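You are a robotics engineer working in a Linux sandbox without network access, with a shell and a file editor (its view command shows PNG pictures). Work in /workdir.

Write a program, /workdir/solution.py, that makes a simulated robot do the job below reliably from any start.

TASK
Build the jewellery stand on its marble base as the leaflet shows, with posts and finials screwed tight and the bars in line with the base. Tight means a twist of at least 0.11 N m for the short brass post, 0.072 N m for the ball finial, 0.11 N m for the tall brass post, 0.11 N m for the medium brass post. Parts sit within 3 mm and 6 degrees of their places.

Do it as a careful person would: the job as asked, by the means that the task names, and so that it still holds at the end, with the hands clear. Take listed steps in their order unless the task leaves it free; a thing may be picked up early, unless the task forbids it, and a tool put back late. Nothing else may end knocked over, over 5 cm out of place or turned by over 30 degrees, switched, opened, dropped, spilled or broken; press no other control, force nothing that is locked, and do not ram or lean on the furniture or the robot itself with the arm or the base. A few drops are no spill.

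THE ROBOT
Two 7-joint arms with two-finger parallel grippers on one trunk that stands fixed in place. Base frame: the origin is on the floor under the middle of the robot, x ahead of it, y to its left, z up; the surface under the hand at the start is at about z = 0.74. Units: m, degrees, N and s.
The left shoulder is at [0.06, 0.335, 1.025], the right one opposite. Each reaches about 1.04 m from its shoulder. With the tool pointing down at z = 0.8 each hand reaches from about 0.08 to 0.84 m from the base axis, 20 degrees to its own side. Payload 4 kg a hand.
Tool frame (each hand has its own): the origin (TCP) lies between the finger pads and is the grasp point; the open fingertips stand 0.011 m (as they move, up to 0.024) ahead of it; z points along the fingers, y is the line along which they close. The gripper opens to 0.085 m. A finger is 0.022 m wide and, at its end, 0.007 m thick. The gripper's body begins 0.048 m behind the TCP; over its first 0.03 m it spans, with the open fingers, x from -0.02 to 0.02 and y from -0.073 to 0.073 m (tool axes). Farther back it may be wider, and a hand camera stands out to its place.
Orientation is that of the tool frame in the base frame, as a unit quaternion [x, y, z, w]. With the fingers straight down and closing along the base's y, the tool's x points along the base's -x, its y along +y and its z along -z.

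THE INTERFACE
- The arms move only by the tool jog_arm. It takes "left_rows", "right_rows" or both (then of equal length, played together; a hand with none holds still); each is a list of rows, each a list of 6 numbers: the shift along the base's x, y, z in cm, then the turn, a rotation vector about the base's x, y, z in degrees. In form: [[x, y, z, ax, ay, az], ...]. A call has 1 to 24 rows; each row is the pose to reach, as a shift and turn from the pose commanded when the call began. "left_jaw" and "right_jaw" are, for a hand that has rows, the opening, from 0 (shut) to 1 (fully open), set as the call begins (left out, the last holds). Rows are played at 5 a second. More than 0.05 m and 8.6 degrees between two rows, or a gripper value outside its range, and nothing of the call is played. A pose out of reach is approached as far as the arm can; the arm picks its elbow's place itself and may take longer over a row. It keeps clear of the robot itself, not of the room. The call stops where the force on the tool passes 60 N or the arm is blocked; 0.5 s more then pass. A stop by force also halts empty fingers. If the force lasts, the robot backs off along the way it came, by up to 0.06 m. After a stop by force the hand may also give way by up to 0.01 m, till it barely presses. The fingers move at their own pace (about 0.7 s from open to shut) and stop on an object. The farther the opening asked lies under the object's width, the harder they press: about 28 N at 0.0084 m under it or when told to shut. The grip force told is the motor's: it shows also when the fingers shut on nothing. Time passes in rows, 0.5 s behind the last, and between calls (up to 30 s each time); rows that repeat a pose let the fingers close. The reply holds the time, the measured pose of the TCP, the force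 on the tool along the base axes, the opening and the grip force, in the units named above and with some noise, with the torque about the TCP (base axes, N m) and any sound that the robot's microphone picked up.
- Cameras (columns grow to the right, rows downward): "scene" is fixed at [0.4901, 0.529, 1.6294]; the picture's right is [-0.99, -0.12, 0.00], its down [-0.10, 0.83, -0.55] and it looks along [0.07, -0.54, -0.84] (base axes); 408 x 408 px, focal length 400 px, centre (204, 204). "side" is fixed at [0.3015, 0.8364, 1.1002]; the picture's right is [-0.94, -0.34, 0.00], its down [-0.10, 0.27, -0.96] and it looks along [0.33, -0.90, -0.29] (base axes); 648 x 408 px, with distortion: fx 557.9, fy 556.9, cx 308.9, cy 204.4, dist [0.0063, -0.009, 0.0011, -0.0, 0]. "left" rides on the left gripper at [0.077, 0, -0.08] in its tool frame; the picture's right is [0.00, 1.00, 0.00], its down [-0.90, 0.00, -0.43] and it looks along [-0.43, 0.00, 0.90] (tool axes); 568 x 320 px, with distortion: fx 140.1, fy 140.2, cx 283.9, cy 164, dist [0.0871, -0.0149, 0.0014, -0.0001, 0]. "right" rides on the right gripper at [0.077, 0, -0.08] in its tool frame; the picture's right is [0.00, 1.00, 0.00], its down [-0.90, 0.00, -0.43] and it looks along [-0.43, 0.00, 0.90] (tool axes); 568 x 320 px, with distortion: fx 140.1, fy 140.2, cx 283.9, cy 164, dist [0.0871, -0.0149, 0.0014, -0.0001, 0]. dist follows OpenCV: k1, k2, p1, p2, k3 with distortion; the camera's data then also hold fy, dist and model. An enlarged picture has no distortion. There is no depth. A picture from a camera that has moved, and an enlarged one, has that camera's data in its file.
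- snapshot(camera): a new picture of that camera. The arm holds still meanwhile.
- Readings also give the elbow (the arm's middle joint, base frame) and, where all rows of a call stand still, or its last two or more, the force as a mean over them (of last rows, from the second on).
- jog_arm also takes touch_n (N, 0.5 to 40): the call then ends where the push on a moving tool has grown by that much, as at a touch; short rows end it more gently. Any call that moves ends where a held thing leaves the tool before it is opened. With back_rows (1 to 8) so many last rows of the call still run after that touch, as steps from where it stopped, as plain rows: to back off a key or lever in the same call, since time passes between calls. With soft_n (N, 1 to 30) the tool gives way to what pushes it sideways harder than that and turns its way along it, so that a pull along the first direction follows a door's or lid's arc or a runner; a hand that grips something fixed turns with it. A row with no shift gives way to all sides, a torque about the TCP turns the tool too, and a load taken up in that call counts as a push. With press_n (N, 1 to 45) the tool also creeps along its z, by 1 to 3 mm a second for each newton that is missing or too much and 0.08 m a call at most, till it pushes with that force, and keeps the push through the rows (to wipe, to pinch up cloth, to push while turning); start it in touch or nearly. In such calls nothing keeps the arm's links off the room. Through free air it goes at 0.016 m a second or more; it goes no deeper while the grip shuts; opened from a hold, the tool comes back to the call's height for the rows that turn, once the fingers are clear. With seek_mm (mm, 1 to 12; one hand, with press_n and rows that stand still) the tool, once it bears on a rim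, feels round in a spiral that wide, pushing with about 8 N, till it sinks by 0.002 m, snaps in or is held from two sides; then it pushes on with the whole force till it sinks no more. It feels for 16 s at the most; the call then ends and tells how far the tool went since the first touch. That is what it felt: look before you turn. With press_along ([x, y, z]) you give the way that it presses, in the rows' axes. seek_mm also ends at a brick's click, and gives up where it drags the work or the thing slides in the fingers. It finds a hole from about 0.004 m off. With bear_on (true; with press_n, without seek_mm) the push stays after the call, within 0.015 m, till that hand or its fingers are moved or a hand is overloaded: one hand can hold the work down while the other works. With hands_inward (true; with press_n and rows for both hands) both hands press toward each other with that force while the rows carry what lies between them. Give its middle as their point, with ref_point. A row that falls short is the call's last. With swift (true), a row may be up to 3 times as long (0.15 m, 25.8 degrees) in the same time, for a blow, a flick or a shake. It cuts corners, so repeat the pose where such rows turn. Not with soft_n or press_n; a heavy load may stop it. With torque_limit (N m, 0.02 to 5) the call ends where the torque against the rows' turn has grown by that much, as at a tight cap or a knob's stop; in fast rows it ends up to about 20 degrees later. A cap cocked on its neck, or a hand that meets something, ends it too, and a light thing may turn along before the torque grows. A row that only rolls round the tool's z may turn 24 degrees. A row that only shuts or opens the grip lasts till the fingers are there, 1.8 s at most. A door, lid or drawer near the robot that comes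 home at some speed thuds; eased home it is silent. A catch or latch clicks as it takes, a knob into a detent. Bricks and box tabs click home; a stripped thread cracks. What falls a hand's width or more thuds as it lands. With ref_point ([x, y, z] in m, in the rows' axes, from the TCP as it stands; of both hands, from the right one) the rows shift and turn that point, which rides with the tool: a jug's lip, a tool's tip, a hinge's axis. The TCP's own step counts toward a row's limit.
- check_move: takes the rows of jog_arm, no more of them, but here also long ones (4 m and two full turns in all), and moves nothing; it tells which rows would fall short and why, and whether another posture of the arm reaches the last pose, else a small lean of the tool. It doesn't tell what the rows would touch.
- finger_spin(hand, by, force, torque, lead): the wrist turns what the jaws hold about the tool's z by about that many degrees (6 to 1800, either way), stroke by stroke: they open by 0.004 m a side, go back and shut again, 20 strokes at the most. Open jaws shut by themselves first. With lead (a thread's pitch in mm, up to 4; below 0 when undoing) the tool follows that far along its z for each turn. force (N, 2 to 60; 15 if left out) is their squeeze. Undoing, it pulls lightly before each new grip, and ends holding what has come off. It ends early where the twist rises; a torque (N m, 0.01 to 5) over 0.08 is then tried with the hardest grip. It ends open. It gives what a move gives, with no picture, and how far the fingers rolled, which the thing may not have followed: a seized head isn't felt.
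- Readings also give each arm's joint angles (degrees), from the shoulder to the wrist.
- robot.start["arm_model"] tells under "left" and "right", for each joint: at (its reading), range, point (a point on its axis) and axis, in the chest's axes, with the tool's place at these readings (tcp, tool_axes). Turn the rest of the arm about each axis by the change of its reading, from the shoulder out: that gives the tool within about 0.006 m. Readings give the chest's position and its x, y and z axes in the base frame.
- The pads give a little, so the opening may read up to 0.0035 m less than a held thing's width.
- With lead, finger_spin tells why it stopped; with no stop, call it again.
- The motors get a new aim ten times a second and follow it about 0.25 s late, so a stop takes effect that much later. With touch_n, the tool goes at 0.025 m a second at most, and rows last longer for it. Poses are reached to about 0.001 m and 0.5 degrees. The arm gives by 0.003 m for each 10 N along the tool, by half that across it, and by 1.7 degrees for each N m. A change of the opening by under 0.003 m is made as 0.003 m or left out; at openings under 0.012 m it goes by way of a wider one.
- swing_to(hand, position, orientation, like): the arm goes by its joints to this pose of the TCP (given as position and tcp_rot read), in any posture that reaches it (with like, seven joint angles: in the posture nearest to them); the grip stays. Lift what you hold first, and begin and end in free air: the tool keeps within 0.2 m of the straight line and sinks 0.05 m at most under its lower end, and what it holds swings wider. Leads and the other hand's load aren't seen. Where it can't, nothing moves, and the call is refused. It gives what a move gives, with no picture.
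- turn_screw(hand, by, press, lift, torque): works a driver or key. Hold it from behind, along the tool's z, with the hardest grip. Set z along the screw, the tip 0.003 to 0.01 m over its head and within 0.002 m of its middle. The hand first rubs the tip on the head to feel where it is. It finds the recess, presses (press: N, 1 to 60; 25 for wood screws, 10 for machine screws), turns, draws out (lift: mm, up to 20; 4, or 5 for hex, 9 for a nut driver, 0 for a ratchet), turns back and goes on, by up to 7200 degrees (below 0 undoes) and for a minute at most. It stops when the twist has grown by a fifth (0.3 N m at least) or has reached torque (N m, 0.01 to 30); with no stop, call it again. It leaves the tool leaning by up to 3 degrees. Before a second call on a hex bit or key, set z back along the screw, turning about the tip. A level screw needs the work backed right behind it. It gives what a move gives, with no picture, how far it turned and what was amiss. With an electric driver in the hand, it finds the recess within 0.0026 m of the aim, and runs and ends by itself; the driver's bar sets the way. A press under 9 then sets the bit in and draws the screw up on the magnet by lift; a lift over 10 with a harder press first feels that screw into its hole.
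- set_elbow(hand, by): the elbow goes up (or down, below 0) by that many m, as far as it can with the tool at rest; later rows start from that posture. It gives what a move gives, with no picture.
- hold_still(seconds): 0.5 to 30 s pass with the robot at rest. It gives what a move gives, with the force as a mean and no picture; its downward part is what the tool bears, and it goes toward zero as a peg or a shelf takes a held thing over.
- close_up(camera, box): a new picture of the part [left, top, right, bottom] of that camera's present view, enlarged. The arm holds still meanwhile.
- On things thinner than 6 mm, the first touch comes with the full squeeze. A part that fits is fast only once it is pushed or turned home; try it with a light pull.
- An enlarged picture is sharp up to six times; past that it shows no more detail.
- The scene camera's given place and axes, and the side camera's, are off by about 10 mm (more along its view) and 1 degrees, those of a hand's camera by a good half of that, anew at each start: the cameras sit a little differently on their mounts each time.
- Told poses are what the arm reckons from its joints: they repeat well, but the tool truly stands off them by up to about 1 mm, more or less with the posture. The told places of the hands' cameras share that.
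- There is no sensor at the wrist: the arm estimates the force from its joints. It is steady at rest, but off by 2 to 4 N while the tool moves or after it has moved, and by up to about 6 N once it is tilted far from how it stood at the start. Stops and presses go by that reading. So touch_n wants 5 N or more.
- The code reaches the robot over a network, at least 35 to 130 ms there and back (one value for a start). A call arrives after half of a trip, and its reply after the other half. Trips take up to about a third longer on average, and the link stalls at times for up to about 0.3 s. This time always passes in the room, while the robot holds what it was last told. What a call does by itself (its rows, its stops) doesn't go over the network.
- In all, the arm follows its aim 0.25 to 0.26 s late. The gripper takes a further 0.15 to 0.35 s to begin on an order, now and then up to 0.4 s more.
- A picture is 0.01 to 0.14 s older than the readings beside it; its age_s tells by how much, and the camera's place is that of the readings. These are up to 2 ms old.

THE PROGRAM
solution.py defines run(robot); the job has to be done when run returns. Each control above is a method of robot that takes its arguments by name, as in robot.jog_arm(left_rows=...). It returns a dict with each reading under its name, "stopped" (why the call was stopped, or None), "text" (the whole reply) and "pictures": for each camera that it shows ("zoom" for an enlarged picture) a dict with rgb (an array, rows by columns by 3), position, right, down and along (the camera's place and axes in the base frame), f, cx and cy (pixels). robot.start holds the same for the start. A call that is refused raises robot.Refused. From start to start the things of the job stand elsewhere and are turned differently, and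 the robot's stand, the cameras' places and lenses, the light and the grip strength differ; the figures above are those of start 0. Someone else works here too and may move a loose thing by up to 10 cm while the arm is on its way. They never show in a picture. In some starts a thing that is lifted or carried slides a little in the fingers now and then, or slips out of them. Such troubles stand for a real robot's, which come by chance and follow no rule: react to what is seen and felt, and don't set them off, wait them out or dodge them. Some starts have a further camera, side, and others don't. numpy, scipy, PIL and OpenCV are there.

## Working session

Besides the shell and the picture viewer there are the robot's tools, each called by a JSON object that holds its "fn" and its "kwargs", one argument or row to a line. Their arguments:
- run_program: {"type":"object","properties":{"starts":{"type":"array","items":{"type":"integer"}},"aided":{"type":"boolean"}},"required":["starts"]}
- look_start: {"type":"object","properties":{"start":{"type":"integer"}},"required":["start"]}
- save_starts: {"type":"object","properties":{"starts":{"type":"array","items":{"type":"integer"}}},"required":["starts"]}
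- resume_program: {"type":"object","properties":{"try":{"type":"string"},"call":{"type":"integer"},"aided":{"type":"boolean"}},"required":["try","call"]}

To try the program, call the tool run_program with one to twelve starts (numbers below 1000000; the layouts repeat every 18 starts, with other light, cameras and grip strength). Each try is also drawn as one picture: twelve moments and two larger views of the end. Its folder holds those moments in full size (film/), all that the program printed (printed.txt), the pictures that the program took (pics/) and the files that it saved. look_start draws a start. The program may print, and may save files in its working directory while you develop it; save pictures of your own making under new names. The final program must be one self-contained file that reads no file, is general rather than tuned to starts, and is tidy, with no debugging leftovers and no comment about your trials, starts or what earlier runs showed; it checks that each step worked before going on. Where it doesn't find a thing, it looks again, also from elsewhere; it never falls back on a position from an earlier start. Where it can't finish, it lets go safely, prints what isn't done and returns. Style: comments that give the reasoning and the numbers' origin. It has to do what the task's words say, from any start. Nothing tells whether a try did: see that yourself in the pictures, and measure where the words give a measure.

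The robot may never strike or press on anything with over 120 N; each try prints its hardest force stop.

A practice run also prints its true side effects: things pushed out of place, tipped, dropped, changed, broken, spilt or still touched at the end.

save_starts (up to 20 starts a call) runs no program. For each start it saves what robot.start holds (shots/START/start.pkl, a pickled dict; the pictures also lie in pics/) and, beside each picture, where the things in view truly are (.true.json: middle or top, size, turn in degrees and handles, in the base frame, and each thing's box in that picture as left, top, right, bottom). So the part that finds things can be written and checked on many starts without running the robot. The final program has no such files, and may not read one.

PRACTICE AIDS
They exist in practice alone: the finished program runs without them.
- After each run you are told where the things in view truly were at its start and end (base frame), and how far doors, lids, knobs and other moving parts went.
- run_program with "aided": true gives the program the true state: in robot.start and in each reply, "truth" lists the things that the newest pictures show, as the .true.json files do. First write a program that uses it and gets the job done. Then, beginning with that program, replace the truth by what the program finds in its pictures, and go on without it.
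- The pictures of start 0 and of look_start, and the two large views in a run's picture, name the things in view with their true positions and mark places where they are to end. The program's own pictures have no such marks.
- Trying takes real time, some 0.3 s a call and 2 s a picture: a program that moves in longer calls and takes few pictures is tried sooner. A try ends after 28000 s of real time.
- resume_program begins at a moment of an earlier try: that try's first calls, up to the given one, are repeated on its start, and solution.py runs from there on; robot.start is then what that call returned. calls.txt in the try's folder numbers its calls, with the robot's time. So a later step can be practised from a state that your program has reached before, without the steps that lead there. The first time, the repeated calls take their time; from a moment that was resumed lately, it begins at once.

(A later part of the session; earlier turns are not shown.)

```bash
cd /workdir && cat src/p3_motion.py
```

```text
# ---------------------------------------------------------------------------------------------
# Moving. A pose is [x, y, z, yaw, tilt, lean]. At yaw 0 a hand's camera is on the robot's side of
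# the fingers; tilt turns about the line along which they close and raises the camera's side.
# Yaw is not wrapped, since the wrist has less than one turn.
# ---------------------------------------------------------------------------------------------

TOUCH = 6  # N; the force reading is off by up to 4 N in motion
ELBOW_UP = [-22, 22, 0, 80, 0, 78, 22]  # an arm's joints at its parking place, by the arm model
ROOMY, TIGHT = 15 * MM, 2 * MM  # the clearance that is wanted, and the least that will do


def frames(poses):
    return (turned("ZYX", poses[..., 3:].reshape(-1, 3)) @ DOWN).reshape(*poses.shape[:-1], 3, 3)


def raised(poses, heights):
    return poses + np.multiply.outer(heights, np.r_[UP, 0, 0, 0])


def between(start, end, step, turn_step=7.7):
    """Evenly spaced poses after the start, up to the end; a row may turn 8.6 degrees."""
    change = end - start
    count = int(np.ceil(max(length(change[:3]) / step, np.abs(change[3:]).sum() / turn_step, 1)))
    return start + change * np.arange(1, count + 1)[:, None] / count


def holding(point, yaws, tilt, held):
    """The poses with these yaws that bring a point of the tool's frame to a point in the room."""
    poses = np.stack(np.broadcast_arrays(*point, yaws, tilt, 0), -1)
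    poses[..., :3] -= frames(poses) @ held
    return poses


def swung(poses, turn, about):
    """The poses, turned by rotation vectors about a point of the tool's frame."""
    axes = frames(poses)
    after = Rotation.from_rotvec(turn).as_matrix() @ axes
    angles = Rotation.from_matrix(after @ DOWN).as_euler("ZYX", degrees=True)
    return poses + np.concatenate([(axes - after) @ about, wrapped(angles - poses[..., 3:])], -1)


def fingertip(width):
    """How far the fingertips stand ahead of the TCP: 11 mm when open, more as their 57 mm links swing in."""
    return np.sqrt(0.05715 ** 2 - (width / 2 - 0.0054) ** 2) - 0.03247


def hand_boxes(width):
    """The corners of boxes round the hand, in the tool's frame, from the task's sizes and the gripper's linkage.

    The tips come first. The last five are the palm and, out of the camera's view, the wrist, plug, camera and mount.
    """
    half, tip = width / 2 / MM, fingertip(width) / MM
    finger = [(11, half, half + 7, tip - 16, tip), (14, half, half + 16, tip - 38, tip - 16),
              (14, half + 8, half + 24, tip - 38, tip - 28), (14, half + 8, half + 30, tip - 46, tip - 38),
              (20, half + 1, half + 14, -48, tip - 38), (14, half + 8, half + 34, -48, tip - 46),
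              (10, half + 20, max(half + 34, 58), -48, max(tip - 56, -47))]
    fingers = [block((-x, x), (side * inner, side * outer), z) for x, inner, outer, *z in finger for side in (-1, 1)]
    return np.array([*fingers, block((-20, 20), (-73, 73), (-90, -48)), block((-43, 43), (-43, 43), (-360, -90)),
                     block((-60, -37), (-18, 18), (-130, -93)), block((40, 108), (-20, 20), (-130, -75)),
                     block((0, 90), (-47, 47), (-175, -148))])


def box_gap(points, boxes):
    """How far points lie from the nearest of the boxes, each given by points that span it."""
    low, high, points = boxes.min(1), boxes.max(1), points[..., None, :]
    return length(np.maximum(np.maximum(low - points, points - high), 0)).min(-1)


class Room:
    """What a hand has to keep clear of: a level floor, and as much of the things as rises above it."""

    def __init__(self, things, floor=TRAY_FLOOR):
        points = np.vstack([np.empty((0, 3)), *(thing.cloud for thing in things)])
        self.floor, self.points = floor, points[points[:, 2] > floor + MM]
        self.slabs = [thing for thing in things if thing.shape in (MARBLE, LEAFLET) and thing.top > floor + MM]

    def clearance(self, poses, width, load=None):
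        """For each pose, the least gap round the hand and its load, up to ROOMY. The tips may reach the floor."""
        boxes = hand_boxes(width)
        corners = np.vstack([*boxes, *([load.cloud] if load else [])])
        gaps = []
        for pose in poses:
            axes = frames(pose)
            local = (self.points - pose[:3]) @ axes
            local = local[((local > corners.min(0) - ROOMY) & (local < corners.max(0) + ROOMY)).all(1)]
            outer = corners @ axes.T + pose[:3]
            apart = [box_gap(local, boxes), outer[16:, 2] - self.floor, *(slab.gap(outer) for slab in self.slabs)]
            if load:
                apart.append(box_gap((local - load.foot) @ load.turn, load.shape.cloud[None]))
            gaps.append(np.concatenate(apart).min(initial=ROOMY))
        return np.array(gaps)


class Hand:
    """An arm with its gripper and camera. load is what it holds, as a thing in the tool's frame."""

    def __init__(self, robot, side):
        self.robot, self.side, self.sign = robot, side, 1 if side == "left" else -1
        self.shoulder = np.array([0.06, 0.335 * self.sign, 1.025])
        self.parking = np.array([0.46, 0.5 * self.sign, 1.02, 180, 0, 0])  # out of the other hand's way
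        self.camera, self.lens, self.load = Camera(), robot.start["pictures"][side], None
        self.read(robot.start)
        self.mount_place = (self.lens["position"] - self.pose[:3]) @ self.axes
        self.mount_axes = self.axes.T @ np.array([self.lens[way] for way in ("right", "down", "along")]).T

    def read(self, reply):
        """Takes in the readings of a reply; returns why its call was stopped, if it was."""
        place = np.array(reply[self.side + "_position"])
        self.axes = Rotation.from_quat(reply[self.side + "_tcp_rot"]).as_matrix()
        self.width = reply[self.side + "_grip_width"]
        yaw, tilt, lean = Rotation.from_matrix(self.axes @ DOWN).as_euler("ZYX", degrees=True)
        self.joints = reply[self.side + "_joint angles"]
        by_wrist = azimuth(place - self.shoulder) + 180 - self.sign * self.joints[6]
        self.pose = np.r_[place, by_wrist + wrapped(yaw - by_wrist), tilt, lean]
        self.aim = place, self.axes  # the commanded pose, from which rows count
        return reply["stopped"]

    def carried(self):
        """The load as a thing in the room."""
        return self.load.at(self.pose[:3] + self.axes @ self.load.foot, self.axes @ self.load.turn)

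    def as_load(self, thing):
        """A thing of the room in the tool's frame."""
        return thing.at((thing.foot - self.pose[:3]) @ self.axes, self.axes.T @ thing.turn)

    def grips(self, shape):
        """Whether the fingers stand at this shape's width; the pads give by up to 3.5 mm."""
        return -4 * MM < self.width - shape.width < 2.5 * MM

    def reach(self, poses):
        """By how much poses lie within the arm's reach, in m, counting a degree as a mm.

        By the arm model, the wrist is 0.31 m behind the TCP; upper arm and forearm are 0.421 and 0.314 m and
        stretch to 0.722. The wrist bends by 117 and twists by 175 degrees, of which an elbow swung outward
        takes up to 25. It stays 0.25 m before the shoulders, so that the arm keeps off the trunk.
        """
        across, along = frames(poses)[..., 1], frames(poses)[..., 2]
        arm = poses[..., :3] - 0.3095 * along - self.shoulder
        stretch, heading = length(arm), np.radians(azimuth(arm))
        cosine = (stretch ** 2 + 0.3143 ** 2 - 0.4208 ** 2) / (2 * 0.3143 * stretch)  # of the angle at the wrist
        slope = np.arcsin(arm[..., 2] / stretch) - np.arccos(cosine.clip(-1, 1))
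        forearm = np.stack([np.cos(slope) * np.cos(heading), np.cos(slope) * np.sin(heading), np.sin(slope)], -1)
        hinge = np.cross(forearm, along)
        bend = np.degrees(np.arccos((forearm * along).sum(-1)))
        twist = np.degrees(np.arctan2((np.cross(hinge, across) * along).sum(-1), -(hinge * across).sum(-1)))
        rough = poses[..., 3] - azimuth(poses[..., :3] - self.shoulder) - 180
        angles = [112 - bend, bend - 25, 150 - np.abs(rough + wrapped(twist - rough))]  # a straight wrist would flip
        return np.min([0.718 - stretch, arm[..., 0] - 0.25, np.min(angles, 0) * MM], 0)

    def eased(self, poses):
        """Poses beyond the arm's stretch, leaned outward about the pads by up to 12 degrees to come within it."""
        arm = poses[..., :3] - 0.3095 * frames(poses)[..., 2] - self.shoulder
        angle = np.clip((length(arm) - 0.716) / 0.28, 0, 0.21)
        return swung(poses, unit(np.cross(arm, UP)) * angle[..., None], 0.018 * UP)

    def rows(self, poses):
        """Poses as rows of jog_arm."""
        turns_to = Rotation.from_matrix(frames(poses) @ self.aim[1].T).as_rotvec(degrees=True)
        return np.c_[(poses[:, :3] - self.aim[0]) * 100, turns_to].tolist()

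    def jog(self, rows, **options):
        """Plays rows and watches the load; returns why the call was stopped, if it was."""
        place = self.aim[0] + np.array(rows[-1][:3]) / 100
        axes = Rotation.from_rotvec(rows[-1][3:], degrees=True).as_matrix() @ self.aim[1]
        stopped = self.read(self.robot.jog_arm(**{self.side + "_rows": rows}, **options))
        # The arm misses each pose by up to 1 mm and 0.5 degrees, which must not be carried into the next move.
        shift, turn = place - self.pose[:3], Rotation.from_matrix(axes @ self.axes.T).as_rotvec()
        if not stopped and length(shift) < 1.5 * MM and length(turn) < np.radians(1):
            self.aim = self.pose[:3] + 0.7 * shift, Rotation.from_rotvec(0.7 * turn).as_matrix() @ self.axes
        if self.load and self.width < self.load.shape.width - 6 * MM:
            name, self.load = self.load.name, None
            raise Trouble(f"the {name} slipped out of the fingers")
        return stopped

    def move(self, pose, step=0.04, **options):
        """Goes straight toward a pose; returns why it was stopped, if it was."""
        pose, most = self.eased(pose), 21  # rows, so that a call turns by under 180 degrees
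        for _ in range(0, len(between(self.pose, pose, step)), most):
            stopped = self.jog(self.rows(between(self.pose, pose, step)[:most]), **options)
            if stopped:
                return stopped
        return None

    def is_at(self, pose, within):
        """Whether the hand is this near to a pose, counting a degree as 2 mm."""
        off = self.pose - self.eased(pose)
        return max(length(off[:3]), np.abs(off[3:]).max() * 2 * MM) < within

    @property
    def parked(self):
        return self.is_at(self.parking, 0.01)

    def go(self, pose, step=0.04, **options):
        """Goes straight to a pose. A stop gets further tries, since the force reading can mimic a touch."""
        for _ in range(3):
            stopped = self.move(pose, step, **options)
            if self.is_at(pose, 1.5 * MM if stopped else 3 * MM):
                return
        raise Trouble(f"the {self.side} hand fell short: {stopped or 'out of reach'}")

    def open_to(self, width):
        """Sets the opening; a row that stands still lasts till the fingers are there."""
        self.jog([[0] * 6], **{self.side + "_jaw": float(min(width / 0.085, 1))})

    def roll(self, degrees, sink=0):
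        """Turns the tool about its own axis, to a greater yaw, by the 24 degrees a row that a pure roll may."""
        last = np.r_[-100 * sink * UP, -degrees * self.axes[:, 2]]
        self.jog(np.linspace(0, last, int(abs(degrees) // 24) + 2)[1:].tolist())

    def routes(self, goal):
        """Ways to a pose, shortest first: straight, or up, back to a lane, across, and down again."""
        def way(end):
            return [end, np.r_[end[:2], level, end[3:]], np.r_[min(end[0], lane), end[1], level, end[3:]]]

        found = [[self.pose, goal]]
        for rise, lane in product((0, 0.02, 0.045, 0.075, 0.11, 0.15, 0.2), (np.inf, 0.6, 0.52, 0.44)):
            level = max(self.pose[2], goal[2]) + rise
            found.append(way(self.pose) + way(goal)[::-1])
        return [self.eased(route) for route in
                sorted(map(np.array, found), key=lambda route: length(np.diff(route[:, :3], axis=0)).sum())]

    def travel(self, goal, room):
        """Goes through free air to a pose, by the shortest way that has room, or else the roomiest."""
        ends = np.array([self.pose, self.eased(goal)])
        at_ends, best = room.clearance(ends, self.width, self.load), (-np.inf, None)
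        for route in self.routes(goal):
            poses = np.vstack([between(start, end, ROOMY) for start, end in zip(route, route[1:])])
            if self.reach(poses).min() < min(self.reach(ends).min(), 0) - 3 * MM:
                continue
            gaps = room.clearance(poses, self.width, self.load)
            # Where an end is cramped, the way has to open out from there.
            wanted = (at_ends + 0.15 * length(poses[:, None, :3] - ends[:, :3])).min(1).clip(max=ROOMY) - MM
            if gaps.min() > min(TIGHT, at_ends.min() - MM) and (gaps - wanted).min() > best[0]:
                best = (gaps - wanted).min(), route
            if best[0] >= 0:
                break
        if best[1] is None:
            raise Trouble(f"there is no clear way for the {self.side} hand")
        for pose in best[1][1:]:
            if not self.is_at(pose, 1.5 * MM):
                self.go(pose)

    def right_shoulder(self, room):
        """An arm whose upper part leans backward (joint 2 below zero) cannot reach across, and is swung round."""
        if self.joints[1] < 0:
            self.travel(self.parking, room)
            place, turn = self.parking[:3].tolist(), Rotation.from_matrix(frames(self.parking)).as_quat().tolist()
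            self.read(self.robot.swing_to(hand=self.side, position=place, orientation=turn, like=ELBOW_UP))

    def in_camera(self, local):
        """The tangents, rightward and downward, at which the camera sees points of the tool's frame."""
        seen = (local - self.mount_place) @ self.mount_axes
        return seen[..., :2] / np.maximum(seen[..., 2:], MM)

    def view(self, points, zoom=6, past_load=True):
        """A view that holds these points, enlarged by this much at the most; six is as far as pictures are sharp."""
        slopes = self.in_camera((np.atleast_2d(points) - self.pose[:3]) @ self.axes).clip(-1.3, 1.3)
        radii = length(slopes)[:, None] ** 2
        bulge = 1 + self.lens["dist"][0] * radii + self.lens["dist"][1] * radii ** 2
        pixels = slopes * bulge * self.lens["f"] + [self.lens["cx"], self.lens["cy"]]
        size = np.array(self.lens["rgb"].shape[1::-1])
        half = size / 2 * np.clip((np.ptp(pixels, axis=0) / size).max() + 0.05, 1 / zoom, 0.9)
        middle = np.clip((pixels.min(0) + pixels.max(0)) / 2, half, size - half)
        reply = self.robot.close_up(camera=self.side, box=np.r_[middle - half, middle + half].round(2).tolist())
        blinds = [*(hand_boxes(self.width)[:-4] @ self.axes.T + self.pose[:3])]
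        if past_load and self.load:
            blinds += self.carried().hulls()
        return View(self.camera, reply["pictures"]["zoom"], blinds)

    def lookouts(self, thing, near, room, variety):
        """Two poses near this one from which the camera sees a thing past the fingers, from well apart."""
        steps = np.array(list(product((0, 25, 50, 75), (0, -35, 35, -60, 60), (0, 25, 50)))) * MM
        poses = self.eased(np.vstack([near + np.c_[steps @ turned("z", near[3] + turn).T, 0 * steps + [turn, 0, 0]]
                                      for turn in (0, -30, 30, -75, 75)]))
        sights = thing.middle - poses[:, :3] - frames(poses) @ self.mount_place
        local = np.einsum("pi,pij->pj", sights, frames(poses))
        along = np.linspace(0.3, 1, 20)[:, None]
        rays = self.mount_place + along[..., None] * local
        beside = box_gap(rays, hand_boxes(self.width)[:-4])
        if self.load:
            beside = np.minimum(beside, self.load.gap(rays))
        usable = (beside / along).min(0) > min(thing.shape.high[0] + 3 * MM, 12 * MM)
        usable &= (np.abs(self.in_camera(rays[-1])[:, 1]) < 0.8) & (self.reach(poses) > 0)
        usable[usable] = room.clearance(poses[usable], self.width, self.load) > 6 * MM
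        if usable.sum() < 2:
            raise Trouble(f"the {self.side} hand has no clear view of the {thing.name}")
        sights, poses = unit(sights[usable]), poses[usable]
        # Thirty degrees between the views fix the depth well, and 15 from the vertical part a post from
        # its collar; each such degree is worth 15 mm of way.
        slant = np.degrees(np.arccos(-sights[:, 2])).clip(max=15) + variety * CHANCE.uniform(0, 15, len(poses))
        worth = (np.degrees(np.arccos((sights @ sights.T).clip(max=1))).clip(max=30) + slant + slant[:, None]) * 15 * MM
        for start, end, weight in ((near, poses[:, None], 1), (poses[:, None], poses, 1), (poses, near, 2)):
            worth = worth - weight * length((end - start) * [1, 1, 1, 2 * MM, 0, 0])
        return poses[list(np.unravel_index(worth.argmax(), worth.shape))]
```

```bash
cd /workdir && head -n 340 src/p4_job.py
```

```text
# ---------------------------------------------------------------------------------------------
# Gripping
# ---------------------------------------------------------------------------------------------

PLAY = 10 * MM  # the fingers open by this much more than a part's width; the parts lie close together
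FIRST_TURN = 45  # degrees by which a thread is started before the part is let go


def upright_tilt(axis):
    """The hand's tilt that stands a held part's axis, given in the tool's frame, upright."""
    return np.degrees(np.arctan2(axis[0], -axis[2]))


def hovering(pose, thing, width):
    """The pose, raised till the fingertips are well above the thing."""
    return raised(pose, max(thing.top + 0.017 - (hand_boxes(width)[0] @ frames(pose)[2]).min() - pose[2], 0.02))


class Grip:
    """A way to hold a part: the hand's tilt, and its shift along a bar or along a part that lies.

    For a part that lies, also: the hand's yaw against the part's axis (flip), its roll round that
    axis, and whether the part is then to be stood up or only laid elsewhere.
    """

    def __init__(self, part, tilt=0, shift=0, flip=0, roll=0, stand=False):
        def drop(tilt):
            """How far the pad's lowest corner, 11 mm from its middle line, is below the point of contact."""
            return self.bite * np.cos(np.radians(tilt)) + 11 * MM * abs(np.sin(np.radians(tilt)))

        self.part, self.tilt, self.shift, self.flip, self.roll, shape = part, tilt, shift, flip, roll, part.shape
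        self.bite, self.last_tilt, self.slack, self.stand = shape.bite, tilt, 0, stand
        if not part.upright:
            lowest = drop(tilt) + (shape.width / 2 + 12 * MM) * abs(np.sin(np.radians(roll)))
            self.bite -= max(lowest + 1.5 * MM - shape.width / 2, 0) / np.cos(np.radians(tilt))
            needed = upright_tilt(part.turn[:, 2] @ turned("ZY", [self.yaws(part)[0], tilt]) @ DOWN)
            # A squat part rights itself from a few degrees, which spares the hand as much of its tilt.
            spared = np.sign(needed) * np.clip(abs(needed) - 40, 0, 9 * (shape.height < 2.5 * shape.width))
            self.slack = spared if stand else upright_tilt(turned("ZY", [-flip, shape.lying[0]])[:, 2] @ DOWN)
            self.last_tilt = needed - self.slack
        axial = shift * (shape in POSTS.values())
        self.height = max(shape.waist if part.upright else shape.balance + axial, shape.tips + drop(self.last_tilt))
        self.contact = UP * (fingertip(shape.width) - self.bite) + (shift - axial) * turned("y", -tilt)[:, 0]
        if shape in POSTS.values():  # it touches along a line, which runs deeper into a slanting pad
            self.bite += 5.5 * MM * abs(np.tan(np.radians(tilt)))

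    def yaws(self, thing):
        """The yaws that hold the part when it is posed like this thing: a bar across, a round thing any way."""
        if not thing.upright:
            return azimuth(thing.turn[:, 2]) + self.flip + np.array([-360, 0, 360])
        return wrapped(thing.yaw, 180) + np.arange(-90, 451, 180) if thing.shape is BAR else np.arange(-90, 451, 15)

    def picking(self, yaws):
        """The poses that hold the part where it is."""
        poses = holding(self.part.placed(UP * self.height), yaws, self.tilt, self.contact)
        return swung(poses, self.part.turn[:, 2] * np.radians(self.roll), self.contact)

    def placing(self, seat, yaws):
        """The poses that hold the part at a seat."""
        return holding(seat.placed(UP * self.height), yaws, self.last_tilt, self.contact)

    def is_sound(self):
        """Whether the pads lie well over the part's middle line, and the part stays off the palm and the camera."""
        pose, shape = self.picking(self.yaws(self.part))[0], self.part.shape
        palm = box_gap((self.part.cloud - pose[:3]) @ frames(pose), hand_boxes(shape.width)[-5:]).min()
        beside = (self.height - shape.height) * abs(np.sin(np.radians(self.last_tilt)))
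        return self.bite > 2 * MM and beside < 4 * MM and palm > 5 * MM and abs(self.last_tilt) < 85

    def cost(self):
        """What the grip is charged in clearance: 0.2 mm for a degree or a mm of shift, and more for a shallow bite."""
        slant = max(abs(self.last_tilt) - 55, 0) if self.stand else abs(self.tilt) + abs(self.roll)
        return 0.2 * (slant * MM + abs(self.shift)) + 3 * max(5 * MM - self.bite, 0)


def grips_for(part, seat):
    """The grips to consider, best first."""
    shape, along = part.shape, np.zeros(1)
    if shape is BAR:  # held far out, it would pivot where it meets its post, so that is only for moving it aside
        along = np.array([0, -10, 10, -20, 20] + [-30, 30, -38, 38] * int(seat.bottom < MARBLE_TOP)) * MM
    elif shape in POSTS.values() and not part.upright:
        along = np.array([0, -2, 2, -4, 4]) / 7 * shape.balance
    if part.upright:
        grips = [Grip(part, *way) for way in product(range(-30, 31, 6), along)]
    elif seat.upright:
        grips = [Grip(part, *way, stand=True) for way in product(range(-42, 63, 4), along[::2], (0, 180))]
    elif shape is FINIAL:  # a ball that only has to get away can be taken from any side
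        grips = [Grip(part, *way) for way in product((0, -15, 15), (0, -5 * MM, 5 * MM), range(0, 360, 15))]
    else:
        grips = [Grip(part, *way) for way in product(range(-24, 25, 12), along, (0, 180), range(-12, 13, 6))]
    return sorted(filter(Grip.is_sound, grips), key=Grip.cost)


def room_for(hand, poses, room, width):
    """For each pose, the clearance on the way down to it; below zero if the arm cannot keep its attitude there."""
    gaps = np.full(len(poses), -1.0)
    within = np.minimum(hand.reach(poses), hand.reach(raised(poses, SPIGOT + 5 * MM))) > 4 * MM
    if within.any():
        way = [hand.eased(raised(poses[within], lift)) for lift in (0, 0.02, 0.045)]
        gaps[within] = np.min([room.clearance(level, width) for level in way], 0)
    return gaps


# ---------------------------------------------------------------------------------------------
# The job
# ---------------------------------------------------------------------------------------------

ATTEMPTS = 6  # at each step


def three(name, shape, colour):
    return [Thing(name, shape, colour) for _ in range(3)]


class Job:
    """What is known of the things, and the work on them. Lists of parts run from left to right as they are to end."""

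    def __init__(self, robot):
        self.robot, self.hands = robot, [Hand(robot, side) for side in ("left", "right")]
        # The last two arise where a picture leaves a fit nothing to go on.
        self.setbacks = Trouble, robot.Refused, ValueError, cv2.error
        self.collars, self.bars = three("collar", COLLAR, "brass"), three("bar", BAR, "walnut")
        self.posts = [Thing(f"{size} post", shape, "brass") for size, shape in POSTS.items()]
        self.finials = three("finial", FINIAL, "brass")
        self.cones = [Thing(f"{colour} cone", CONE, colour) for colour in CONE_COLOURS]
        self.pot, self.lid = Thing("pot", POT, "pink"), Thing("lid", LID, "pink")
        self.parts = [*self.collars, *self.posts, *self.bars, *self.finials, *self.cones, self.pot, self.lid]
        self.studs, self.pegs = three("stud", STUD, "brass"), three("peg", PEG, "brass")
        self.ring, self.marble = Thing("ring", RING, "brass"), Thing("marble", MARBLE, "white")
        self.fixtures, self.tray_pins, self.mounted, self.tight, self.calibrated = [], [], [], set(), False
        self.variety = 0  # once a step has failed twice, chance has a say in the choice of views and grips
        self.held = self.origin = None  # the part in a hand, and the pose in which that hand took it
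        self.sighted = None  # how that part last seemed to sit in the hand
        self.due = None  # the part that is being mounted, and its seat

    def things(self, *but):
        """What is known to stand in the room."""
        known = [self.marble, *self.fixtures, *self.tray_pins, *self.studs, *self.pegs, self.ring, *self.parts]
        return [thing for thing in known if thing.foot is not None and thing not in (self.held, *but)]

    def travel(self, hand, goal):
        """Takes a hand to a pose, once the other one has made way."""
        room = Room(self.things())
        for other in self.hands:
            if other is not hand and not other.parked:
                other.travel(other.parking, room)
        hand.right_shoulder(room)
        hand.travel(goal, room)

    # --- Looking

    def overview(self, again):
        """Views of the table from above the tallest post, in two rows; looking again, from other places too."""
        # The hand's x and tilt, and the x looked at; together they take in what the arms can reach of the table.
        rows = [(0.63, 12, 0.72), (0.5, 20, 0.62)] + [(0.42, 0, 0.46)] * again
        views = []
        for hand in self.hands:
            sides = np.array([0.45, 0.27, 0.09]) + 0.05 * again * np.array([2, 1, -1])
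            for index, (x, tilt, aim) in enumerate(rows):
                for y in hand.sign * sides[::-1 if index % 2 else 1]:
                    self.travel(hand, np.array([x, y, 1.0, 180, tilt, 0]))
                    views.append(hand.view([aim, y, TABLE], 1.8))
        return views

    def calibrate(self, hand, overview):
        """Finds how the hand's camera sits, from the overview and from close views of the marble from all round."""
        aim = self.marble.foot + 0.05 * unit((hand.shoulder - self.marble.foot) * [1, 1, 0])
        views = []
        for twist, height, tilt in zip(range(45, 316, 45), (20, 18, 24, 20, 24, 18, 22), (-15, 0, 0, 20, 0, 0, 0)):
            sight = np.array([-0.3, 0, 1]) * height / 100  # a line of sight that passes the fingers
            self.travel(hand, holding(aim, azimuth(aim - hand.shoulder) + twist, tilt, hand.mount_place + sight))
            views.append(hand.view(aim, 3))
        if not calibrate(hand.camera, views + [view for view in overview if view.camera is hand.camera], self.marble):
            raise Trouble(f"the {hand.side} camera's views of the marble do not agree")
        return views

    def move_marble(self, found):
        """Takes the marble's new place, and moves what it bears along with it."""
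        turn = found.turn @ self.marble.turn.T
        for part in self.mounted:
            part.foot, part.turn = found.foot + turn @ (part.foot - self.marble.foot), turn @ part.turn
        self.marble.foot, self.marble.turn = found.foot, found.turn
        for pin, place in zip([*self.studs, *self.pegs, self.ring], [*STUDS, *PEGS, RING_PLACE]):
            pin.foot = found.placed(place)

    def settle_marble(self, views, least):
        """Checks the marble's place by the brass on it, and takes over a change of at least this much."""
        built = [*self.studs, *self.pegs, self.ring, *self.mounted]
        pieces = [(hull - self.marble.foot) @ self.marble.turn
                  for thing in built if thing.colour == "brass" for hull in thing.hulls()]
        brass = Thing("brass", Shape(*pieces), "brass", self.marble.foot, self.marble.turn)
        confirmed, shown = fit(brass, views, shifts([4 * MM, 0, 0], [0, 4 * MM, 0]) + turns(0.03 * UP),
                               [thing for thing in built if thing.colour != "brass"], (9, 6, 4, 2, 1))
        if share(confirmed, shown) < CONFIRMED:
            return False
        if length(brass.placed(STUDS) - self.marble.placed(STUDS)).max() > least:
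            self.move_marble(brass)
        return True

    def place_marble(self, views):
        """Finds the marble, unless it is where it was: by its outline to 8 mm, and then by its brass."""
        if self.calibrated and self.settle_marble(views, 2.5 * MM):
            return
        found = find_marble(views)
        if not found:
            raise Trouble("the marble base is not to be seen")
        self.move_marble(found)
        if not self.calibrated:
            close = [view for hand in self.hands[::-1] for view in self.calibrate(hand, views)]
            self.move_marble(find_marble(views) or found)
            views, self.calibrated = close, True
        if not self.settle_marble(views, 0):
            raise Trouble("the marble's pins are not to be seen")

    def place_parts(self, views, again):
        """Finds the loose parts. Of like parts, each is taken to be the one nearest to where it last was."""
        lost = [part for part in self.parts if part not in self.mounted]
        built = [*self.studs, *self.pegs, self.ring, *self.mounted]
        due, seat = self.due or (None, None)
        # What shows at the seat of the part that is due is judged last, as a part standing on that seat.
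        seats = [seat] if seat and not again else []
        found = find_parts(views, lost, built + seats, [self.marble, *self.fixtures])
        # The kit lies in order: brass from left to right, and the bars from near to far.
        found.sort(key=lambda thing: thing.foot[0] if thing.shape is BAR else -thing.foot[1])
        pairs = [(part, thing) for part, thing in product(lost, found) if part.is_like(thing)]
        pairs.sort(key=lambda pair: 1 if pair[0].foot is None else length(pair[0].foot - pair[1].foot))
        for part, thing in pairs:
            if part in lost and thing in found:
                part.foot, part.turn = thing.foot, thing.turn
                lost.remove(part)
                found.remove(thing)
        # If that has led to trouble twice, the seat is first searched from elsewhere for a part that leans there.
        if due in lost and (again or not self.variety):
            if share(*fit(seat.copy(), views, shifts(*2 * MM * np.eye(3)), built)) > CONFIRMED:
                due.foot, due.turn = seat.foot, seat.turn
                lost.remove(due)
        # A part that was seen before and is not due yet may be hidden for now; it is looked at when its turn comes.
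        if any(not again or part is due or part.foot is None for part in lost):
            raise Trouble("not to be seen: " + ", ".join(part.name for part in lost))
        if not self.tray_pins:
            self.tray_pins = [Thing("pin", TRAY_PIN, "dark", part.foot) for part in self.posts + self.finials]

    def survey(self):
        """Finds everything anew; what is missed is looked for again from other places."""
        views = []
        for again in (False, True):
            views += self.overview(again)
            try:
                self.place_marble(views)
                self.fixtures = find_fixtures(views, self.marble)
                return self.place_parts(views, again)
            except Trouble:
                if again:
                    raise

    def close_views(self, hand, thing, near, points):
        """Two views of a thing's points from near a pose, where the arm has the error that it will work with."""
        views = []
        for pose in hand.lookouts(thing, near, Room(self.things()), self.variety):
            self.travel(hand, pose)
            views.append(hand.view(points))
        return views

    def look_at(self, hand, thing, near, *but, loose=False):
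        """Refines a thing's place from close by."""
        views = self.close_views(hand, thing, near, thing.cloud)
        seen, confirmed, shown = refine(thing, views, self.things(thing, self.marble, *self.tray_pins, *but), loose)
        if share(confirmed, shown) < CONFIRMED or (confirmed < CONFIRMED / 2 * shown).any():
            raise Trouble(f"the {thing.name} is not where it was expected")
        # Heights are seen to 2 mm only, so the known one is kept unless it is clearly wrong.
        rise = seen.bottom - thing.bottom
        thing.foot, thing.turn = seen.foot - UP * rise * (abs(rise) < 3 * MM), seen.turn

    def look_at_load(self, hand):
        """The load as it seems to sit in the tool's frame, if it shows clearly.

        Flat pads let it slide and pivot only in their plane.
        """
        seen, (x, y, z) = hand.carried(), hand.axes.T
        view = hand.view(seen.cloud, past_load=False)
        ways = shifts(2 * MM * x, 0.5 * MM * y, 2 * MM * z) + turns(0.05 * y)
        confirmed, shown = fit(seen, [view], ways, self.things(self.marble, *self.tray_pins))
        return hand.as_load(seen) if confirmed[0] > 0.88 * max(shown[0], 80) else None

    def follow_load(self, hand):
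        """Takes over a slide in the fingers. One view tells a change to 2 mm, and a place less well."""
        before, now = self.sighted, self.look_at_load(hand)
        if before and now and length(slid := (now.foot - before.foot) * [1, 0, 1]) > 2.5 * MM:
            hand.load = hand.load.at(hand.load.foot + slid, now.turn @ before.turn.T @ hand.load.turn)
            self.sighted = now

    # --- Handling

    def plan(self, part, seat):
        """The hand, the grip, and the yaws at the part and at its seat that leave the most room, if any will do."""
        rooms = [Room(self.things(part), floor) for floor in np.minimum([part.bottom, seat.bottom], MARBLE_TOP)]
        width, best = part.shape.width + PLAY, (-np.inf,)
        for grip, hand in product(grips_for(part, seat), self.hands):
            cost = grip.cost() + self.variety * CHANCE.uniform(0, 4 * MM)
            cost += 2 * MM * (hand.sign * (part.foot - self.marble.foot)[1] < 0)  # the hand from the other side
            if best[0] >= ROOMY - cost - MM:
                continue
            here, there = grip.yaws(part), grip.yaws(seat)
            picking = room_for(hand, grip.picking(here), rooms[0], width)
            placing = room_for(hand, grip.placing(seat, there), rooms[1], width) if picking.max() > TIGHT else 0 * there
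            if part.shape.thread and seat.bottom > MARBLE_TOP:  # it has to be turned there, too
                placing = np.min([np.roll(placing, shift) for shift in range(FIRST_TURN // 15 + 1)], 0)
            gaps = np.minimum(picking[:, None], placing)
            turning = np.abs(here[:, None] - there) + np.abs(here[:, None] - hand.pose[3]) / 2
            turning = turning + self.variety * CHANCE.uniform(0, 400, turning.shape)
            # The tighter end counts most; 200 degrees of turning weigh as much as a mm of clearance.
            worth = gaps + 0.1 * (picking[:, None] + placing - 2 * ROOMY) - cost - turning / 200 * MM
            worth[gaps <= TIGHT] = -np.inf
            pick, place = np.unravel_index(worth.argmax(), worth.shape)
            best = max(best, (worth.max(), hand, grip, here[pick], there[place]), key=lambda plan: plan[0])
        return best[1:]

    def pick_up(self, hand, grip, yaw):
        """Grips a part, checks its width, notes how it sits in the fingers, and lifts it off its pin."""
        part = grip.part
        pose = grip.picking(min(grip.yaws(part), key=lambda each: abs(each - yaw)))
        self.travel(hand, hovering(pose, part, hand.width))
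        hand.go(raised(pose, 4 * MM), touch_n=TOUCH)
        hand.go(pose)
        hand.open_to(0)
        if not hand.grips(part.shape):
            raise Trouble(f"the fingers did not meet the {part.name}")
        self.held, self.origin, hand.load = part, pose, hand.as_load(part)
        # The fingers have drawn the part to their middle.
        hand.load.foot = hand.load.foot - [0, hand.load.placed(UP * grip.height)[1], 0]
        self.sighted = self.look_at_load(hand)
        hand.go(raised(pose, 0.03), 0.015)

    def lower(self, hand, seat, yaw, slack=0):
        """The pose that has the load at a seat."""
        return holding(seat.foot, yaw, upright_tilt(hand.load.turn[:, 2]) - slack, hand.load.foot)

    def let_go(self, hand, place):
        """Leaves the load at a place, and lifts the fingers clear of it."""
        part, self.held, hand.load = self.held, None, None
        part.foot, part.turn = place.foot, place.turn
```

```bash
cd /workdir && tail -n +341 src/p4_job.py
```

```text
        hand.open_to(part.shape.width + PLAY)
        hand.go(hovering(hand.pose, part, hand.width), 0.02)

    def set_down(self, hand, pose, place):
        """Lowers the load onto a level place, which this pose brings it to."""
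        self.travel(hand, raised(pose, 0.03))
        for _ in range(2):
            if hand.pose[2] > pose[2] + 2 * MM:
                hand.move(raised(pose, -3 * MM), touch_n=TOUCH)
        self.let_go(hand, place)

    def free_spots(self, part, turn):
        """The part, turned so, on the freest few places before the marble, where both hands reach."""
        points = grid(self.marble.foot * [1, 1, 0] + [-0.14, 0, TABLE], (0.02, 0.16), 0.02).reshape(-1, 3)
        spots = [part.resting(turn, point) for point in points]
        low = np.array([spot.cloud[::5] * [1, 1, 0] for spot in spots]) + UP * (TABLE + 5 * MM)
        free = np.min([thing.gap(low).min(1) for thing in self.things(part)], 0).clip(max=0.07)
        order = np.argsort(0.1 * length(points - part.foot) - free)
        return [spots[index] for index in order if free[index] > 0.025][::6]

    def put_away(self, hand):
        """Sets the load on a free spot, as it stood or lay when it was taken; for want of one, where it was."""
        part, room = self.held, Room(self.things(), TABLE)
        for spot in self.free_spots(part, part.turn):
            pose = self.origin + np.r_[spot.foot - part.foot, 0, 0, 0]
            if room_for(hand, pose[None], room, part.shape.width + PLAY)[0] > TIGHT:
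                return self.set_down(hand, pose, spot)
        return self.set_down(hand, self.origin, part)

    def way_up(self, part):
        """A free spot on which the part can be stood, if there is one."""
        return next((spot for spot in self.free_spots(part, self.marble.turn)[:3] if self.plan(part, spot)), None)

    def stopover(self, part):
        """A free spot for a fresh grip on a part: standing if possible, else lying so that it can be stood up."""
        # A post falls over if it is stood up 7 degrees out of true, so it is first laid where nothing can prop it.
        nearest = min(thing.gap(part.cloud).min() for thing in self.things(part))
        propped = nearest < 6 * MM or part.bottom > TABLE + 2 * MM
        if (part.upright or not (propped and part in self.posts)) and (spot := self.way_up(part)):
            return spot
        for heading in () if part.upright else (90, -90, 135, -135, 45, -45, 0, 180):
            for spot in self.free_spots(part, turned("ZY", [heading, part.shape.lying[0]]))[:2]:
                if self.plan(part, spot) and self.way_up(spot):
                    return spot
        return None

    def has_moved(self, hand, part, pose):
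        """Looks at a loose part from above a pose; true if it is so far off that a plan has to be made anew."""
        before = part.cloud
        self.look_at(hand, part, hovering(pose, part, hand.width), loose=True)
        return length(part.cloud - before).max() > 6 * MM

    def take(self, part, goal, set_down=True):
        """Picks a part up for a goal, unless it has moved; returns the hand and its yaw for the goal."""
        hand, grip, yaw, last_yaw = self.plan(part, goal)
        hand.open_to(part.shape.width + PLAY)
        if self.has_moved(hand, part, grip.picking(yaw)):
            return None
        self.pick_up(hand, grip, yaw)
        if set_down:
            self.set_down(hand, self.lower(hand, goal, last_yaw, grip.slack), goal)
        return hand, last_yaw

    def make_room(self, part):
        """Takes away the nearest loose neighbour of a part that no hand can take, if a close look bears that out."""
        if self.has_moved(self.hands[int(part.foot[1] < 0)], part, holding(part.middle, 180, 0, 0 * UP)):
            return
        gaps = {other: other.gap(part.cloud).min() for other in self.parts if other not in (part, *self.mounted)}
        for other in sorted(gaps, key=gaps.get):
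            if gaps[other] < 0.08 and (spot := self.way_up(other)):
                self.take(other, spot)
                return
        raise Trouble(f"no hand can take the {part.name} from where it is")

    def fetch(self, part, seat=None):
        """Takes a part up for a seat, by way of free spots if need be, and returns the hand and its yaw for the seat.

        Without a seat, the part is only stood up.
        """
        for _ in range(10):
            if part.upright and not seat:
                return None
            if part.upright and self.plan(part, seat):
                if taken := self.take(part, seat, set_down=False):
                    return taken
            elif spot := self.stopover(part):
                self.take(part, spot)
            else:
                self.make_room(part)
        raise Trouble(f"the {part.name} cannot be got hold of")

    def thread_holds(self, hand, yaw):
        """Starts the load's thread and tries it with a light pull; the marble would lift at 14 N."""
        hand.jog(hand.rows(self.lower(hand, hand.carried(), yaw - np.linspace(0, FIRST_TURN, 7)[1:])))
        level = hand.pose[2]
        hand.move(raised(hand.pose, 3.5 * MM), touch_n=TOUCH)
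        return hand.pose[2] - level < 1.7 * MM

    def seat(self, part, onto, rise):
        """The part as it comes to rest on another thing, which is this far below it once any thread is turned home."""
        return part.at(onto.foot + UP * (rise + part.shape.thread * MM), self.marble.turn)

    def insert(self, hand, onto, rise, yaw):
        """Lowers the load onto a pin or into a ring, by sight and then by feel. Returns whether it belongs there."""
        def short():
            return hand.carried().foot[2] - seat.foot[2]

        part, seat = self.held, self.seat(self.held, onto, rise)
        there = [thing for thing in self.things(self.marble) if length((thing.foot - seat.foot)[:2]) < 0.01]
        entry = max(thing.top for thing in there) - seat.foot[2]
        for attempt in range(4):
            self.look_at(hand, onto, raised(self.lower(hand, seat, yaw), entry + 0.015), *self.posts)
            seat = self.seat(part, onto, rise)
            self.travel(hand, raised(self.lower(hand, seat, yaw), entry + 0.015))
            self.follow_load(hand)
            pose = self.lower(hand, seat, yaw)
            hand.go(raised(pose, entry + 5 * MM), touch_n=TOUCH)
            for _ in range(2):  # the force reading can mimic a touch
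                if not hand.move(raised(pose, -5 * MM), touch_n=TOUCH) or short() < 1.5 * MM:
                    break
            # A part that is halfway down its pin is on it; a thread is known by its hold alone.
            if attempt and short() > (-2.5 * MM if part.shape.thread else entry / 2):
                hand.jog([[0] * 6] * 3, press_n=10, seek_mm=5, press_along=[0, 0, -1])
            too_deep = short() < -2.5 * MM
            if self.thread_holds(hand, yaw) if part.shape.thread else short() < entry / 2:
                return True
            hand.go(raised(hand.pose, entry + 0.015 - short()), 0.02)
            if too_deep and part.shape is FINIAL:
                return False
        raise Trouble(f"the {part.name} does not go onto the {onto.name}")

    def sits(self, part, seat):
        """Whether the part, as last seen, is at its seat. Its pin leaves it 1.5 mm of play; the rest is for the eye."""
        return part.upright and length(part.foot - seat.foot) < 4 * MM

    def mount(self, part, onto, rise=0):
        """Brings a part to its seat. Returns False, with the part put away, if its thread does not take there."""
        if part in self.mounted:
            return True
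        self.due = part, self.seat(part, onto, rise)
        if self.sits(*self.due):
            hand = self.hands[int(part.foot[1] < 0)]
            near = hovering(holding(part.foot, 180, 0, 0 * UP), part, hand.width)
        else:
            hand, yaw = self.fetch(*self.due)
            if not self.insert(hand, onto, rise, yaw):
                self.put_away(hand)
                return False
            self.let_go(hand, self.seat(part, onto, rise))
            near = hand.pose
        self.look_at(hand, part, near)
        if not self.sits(part, self.seat(part, onto, rise)):
            raise Trouble(f"the {part.name} does not sit on the {onto.name}")
        self.mounted.append(part)
        self.due = None
        return True

    # --- Screwing

    def stroke_for(self, part, level):
        """The hand that can turn a part down to a level by the longest strokes, and the yaws between which it can."""
        room, yaws, found = Room(self.things(part), MARBLE_TOP), np.arange(-90, 451, 5), []
        poses = raised(Grip(part).picking(yaws), level - part.foot[2])
        # A ball can be turned with the hand leaning by 3 degrees, which adds 15 mm of reach; a post cannot.
        gain = 15 * MM * (part.shape is FINIAL)
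        for hand in self.hands:
            free = hand.reach(raised(poses, part.shape.thread * MM)) > 3 * MM - gain
            free &= hand.reach(hand.eased(poses)) > 0
            for lift in (0, 0.02, 0.045):
                free[free] = room.clearance(hand.eased(raised(poses, lift))[free], part.shape.width + PLAY) > 6 * MM
            for arc in ndimage.find_objects(ndimage.label(free)[0]):
                first, last = yaws[arc][[-1, 0]]
                found.append((first - last + 30 * (not hand.parked), hand, first, last))
        if not found or max(found, key=lambda arc: arc[0])[0] < 90:
            raise Trouble(f"no hand has room to turn the {part.name}")
        return max(found, key=lambda arc: arc[0])[1:]

    def straddle(self, hand, part, yaw):
        """Sets the open fingers round a mounted part, on its axis."""
        width, grip = part.shape.width + PLAY, Grip(part)
        hand.open_to(width)
        self.look_at(hand, part, hovering(grip.picking(yaw), part, width))
        pose = grip.picking(yaw)
        self.travel(hand, hovering(pose, part, width))
        hand.go(raised(pose, 4 * MM), touch_n=TOUCH)
        hand.go(pose)
        return pose

    def is_tight(self, hand, torques, **options):
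        """Twists what the fingers straddle; true once it resists with one of these torques."""
        start = hand.pose.copy()
        for torque in torques:
            stopped = hand.read(self.robot.finger_spin(hand=hand.side, by=40, lead=1.0, torque=torque, **options))
            hand.go(start)
            if stopped and "torque asked" in stopped:
                return True
        return False

    def screw(self, part, level, torques, **options):
        """Turns a part down its thread in strokes, as far as it is still above a level, and proves it tight."""
        hand, first, last = self.stroke_for(part, level)
        pose = self.straddle(hand, part, first)
        degrees = round(360 * (part.foot[2] - level) / MM)
        for _ in range(6):
            strokes = int(np.ceil(degrees / (first - last)))
            for _ in range(strokes):
                hand.open_to(0)
                if not hand.grips(part.shape):
                    raise Trouble(f"the fingers did not meet the {part.name}")
                sink = np.clip(part.foot[2] - level, 0, degrees / strokes / 360 * MM)
                hand.roll(-degrees / strokes, sink)
                pose, part.foot = raised(pose, -sink), part.foot - UP * sink
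                hand.open_to(part.shape.width + PLAY)
                hand.roll(max(first - hand.pose[3] - 8, 1))  # the rest of the way back also centres the hand again
                hand.go(pose)
            if self.is_tight(hand, torques, **options):
                self.tight.add(part)
                return hand.go(hovering(pose, part, hand.width), 0.02)
            degrees = 120  # the pads have slipped
        raise Trouble(f"the {part.name} does not come tight")

    def look_at_bar(self, bar, finial):
        """Finds by how many degrees a mounted bar is out of line with the marble."""
        hand, yaw, _ = self.stroke_for(finial, finial.foot[2])
        near, fits = hovering(Grip(finial).picking(yaw), finial, hand.width), []
        views = self.close_views(hand, bar, near, bar.placed(lathe((55, 0), (55, 20))))
        for yaw in range(-80, 90, 16):
            seen = bar.at(bar.foot, turned("z", self.marble.yaw + yaw))
            counts = fit(seen, views, shifts(*MM * np.eye(3)) + turns(0.2 * UP), self.things(bar, self.marble))
            fits.append((share(*counts), seen.turn))
        best, turn = max(fits, key=lambda each: each[0])
        if best < CONFIRMED:
            raise Trouble("the bar is not to be seen on its post")
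        bar.turn = turn
        return wrapped(bar.yaw - self.marble.yaw, 180)

    def turn_bar(self, bar, skew):
        """Pinches a bar beside its finial, so that the pads turn it to this many degrees from the marble's line."""
        width, room, found = 0.07, Room(self.things(bar), MARBLE_TOP), []
        aim = bar.at(bar.foot, turned("z", self.marble.yaw + skew))
        for hand, side, tilt in product(self.hands, (-1, 1), (0, -8, 8, -16, 16)):
            grip = Grip(aim, tilt, side * 26 * MM)
            poses = grip.picking(grip.yaws(aim))
            found += [(gap - 3 * MM * hand.parked - 0.2 * MM * abs(tilt), hand, pose)
                      for gap, pose in zip(room_for(hand, poses, room, width), poses) if gap > TIGHT]
        if not found:
            raise Trouble("no hand has room to turn the bar")
        _, hand, pose = max(found, key=lambda way: way[0])
        hand.open_to(width)
        self.travel(hand, raised(pose, 0.06))
        hand.go(pose, touch_n=TOUCH)
        hand.open_to(BAR.width - 2 * MM)
        hand.open_to(BAR.width + PLAY)
        bar.turn = aim.turn
        hand.go(raised(pose, 0.06), 0.02)

    # --- The leaflet's steps

    def fit_post(self, post, collar):
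        self.mount(post, collar, COLLAR.height)
        # 0.11 N m is asked for; on the smooth shaft the pads slip at about 0.15.
        self.screw(post, collar.top, (0.135, 0.118))

    def fit_bar(self, bar, post):
        self.mount(bar, post, post.shape.height - SPIGOT)

    def fit_finial(self, index):
        """The finials look alike; they are tried in the order in which they came."""
        post = self.posts[index]
        end = Thing("post's end", SPIGOT_END, "brass", post.foot + UP * (post.shape.height - SPIGOT_END.height))
        # A finial whose thread does not take on this post is put back, and the next loose one is tried.
        loose = [place for place, finial in enumerate(self.finials) if finial not in self.mounted]
        for _ in self.finials:
            if self.mount(self.finials[index], end):
                return self.secure(index)
            for place, other in zip(loose, loose[1:]):
                self.finials[place], self.finials[other] = self.finials[other], self.finials[place]
        raise Trouble(f"no finial's thread takes on the {post.name}")

    def secure(self, index):
        """Tightening a finial drags its bar round, and turning that back loosens the finial: both, till both hold."""
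        post, bar, finial, lead = self.posts[index], self.bars[index], self.finials[index], 0
        for again in range(6):
            if finial not in self.tight:
                # 0.072 N m is asked for; on the ball the pads slip at about 0.2.
                self.screw(finial, post.top - SPIGOT_END.height, (0.15, 0.15, 0.1), force=60)
            skew = self.look_at_bar(bar, finial)
            if abs(skew) < 3:  # half of what the task allows
                return
            # If tightening anew has dragged the bar again, it is set back past the line by as much.
            lead = np.clip(lead - skew, 0, 10) if again else 0
            self.tight.discard(finial)
            self.turn_bar(bar, lead)
        raise Trouble(f"the bar on the {post.name} does not stay in line")

    def stand_up(self):
        """Parts that lie are stood up first, while no post is in the way of a slanting hand."""
        for part in self.parts:
            self.fetch(part)

    def steps(self):
        """The leaflet's steps in their order, each with its name."""
        sides = ("left", "middle", "right")
        # A lower post goes first, so that the hand's camera can sweep over it.
        rising = np.argsort([post.shape.height for post in self.posts])
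        yield "finding the parts and standing them up", self.stand_up
        for side, collar, stud in zip(sides, self.collars, self.studs):
            yield f"the {side} collar", partial(self.mount, collar, stud)
        for index in rising:
            yield f"the {self.posts[index].name}, tight", partial(self.fit_post, self.posts[index], self.collars[index])
        for side, bar, post in zip(sides, self.bars, self.posts):
            yield f"the {side} bar", partial(self.fit_bar, bar, post)
        for index in rising:
            yield f"the {sides[index]} finial, tight and with its bar in line", partial(self.fit_finial, index)
        for cone, peg in zip(self.cones, self.pegs):
            yield f"the {cone.name}", partial(self.mount, cone, peg)
        yield "the pot", partial(self.mount, self.pot, self.ring)
        yield "the lid", partial(self.mount, self.lid, self.pot, POT.height - LID_PLUG)
        for index in (2, 1, 0):
            yield f"the last check of the {sides[index]} bar", partial(self.secure, index)
        yield "taking the hands away", self.park

    def park(self):
        for hand in self.hands:
            self.travel(hand, hand.parking)

    def free_hands(self):
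        """After a trouble: puts a load away, opens the fingers and lifts them."""
        for hand in self.hands:
            if hand.load:
                level = hand.pose[2]
                hand.move(raised(hand.pose, 0.025), touch_n=10)
                if hand.pose[2] > level + 5 * MM:  # else a thread has taken it
                    with suppress(Trouble):
                        self.put_away(hand)
            if hand.load:  # it is left on whatever is under it
                hand.move(raised(hand.pose, TABLE - hand.carried().bottom), touch_n=TOUCH)
                self.let_go(hand, hand.carried())
            elif not hand.parked:
                if hand.width < 0.08:
                    hand.open_to(hand.width + PLAY)
                hand.move(raised(hand.pose, 0.04), 0.02)
        self.held = None

    def do(self, step):
        """Does a step; after a trouble it frees the hands, finds everything anew and tries again."""
        for attempt in range(ATTEMPTS):
            self.variety = int(attempt > 1)
            try:
                if attempt:
                    self.free_hands()
                if attempt or not self.calibrated:
                    self.survey()
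                step()
                return True
            except self.setbacks as trouble:
                print(f"Trouble: {trouble}.")
        return False


def run(robot):
    job = Job(robot)
    steps = list(job.steps())
    while steps and job.do(steps[0][1]):
        steps.pop(0)
    if not steps:
        print("The stand is built.")
        return
    print("Not done: " + "; ".join(name for name, _ in steps) + ".")
    for leave in (job.free_hands, job.park):
        with suppress(*job.setbacks):
            leave()
```

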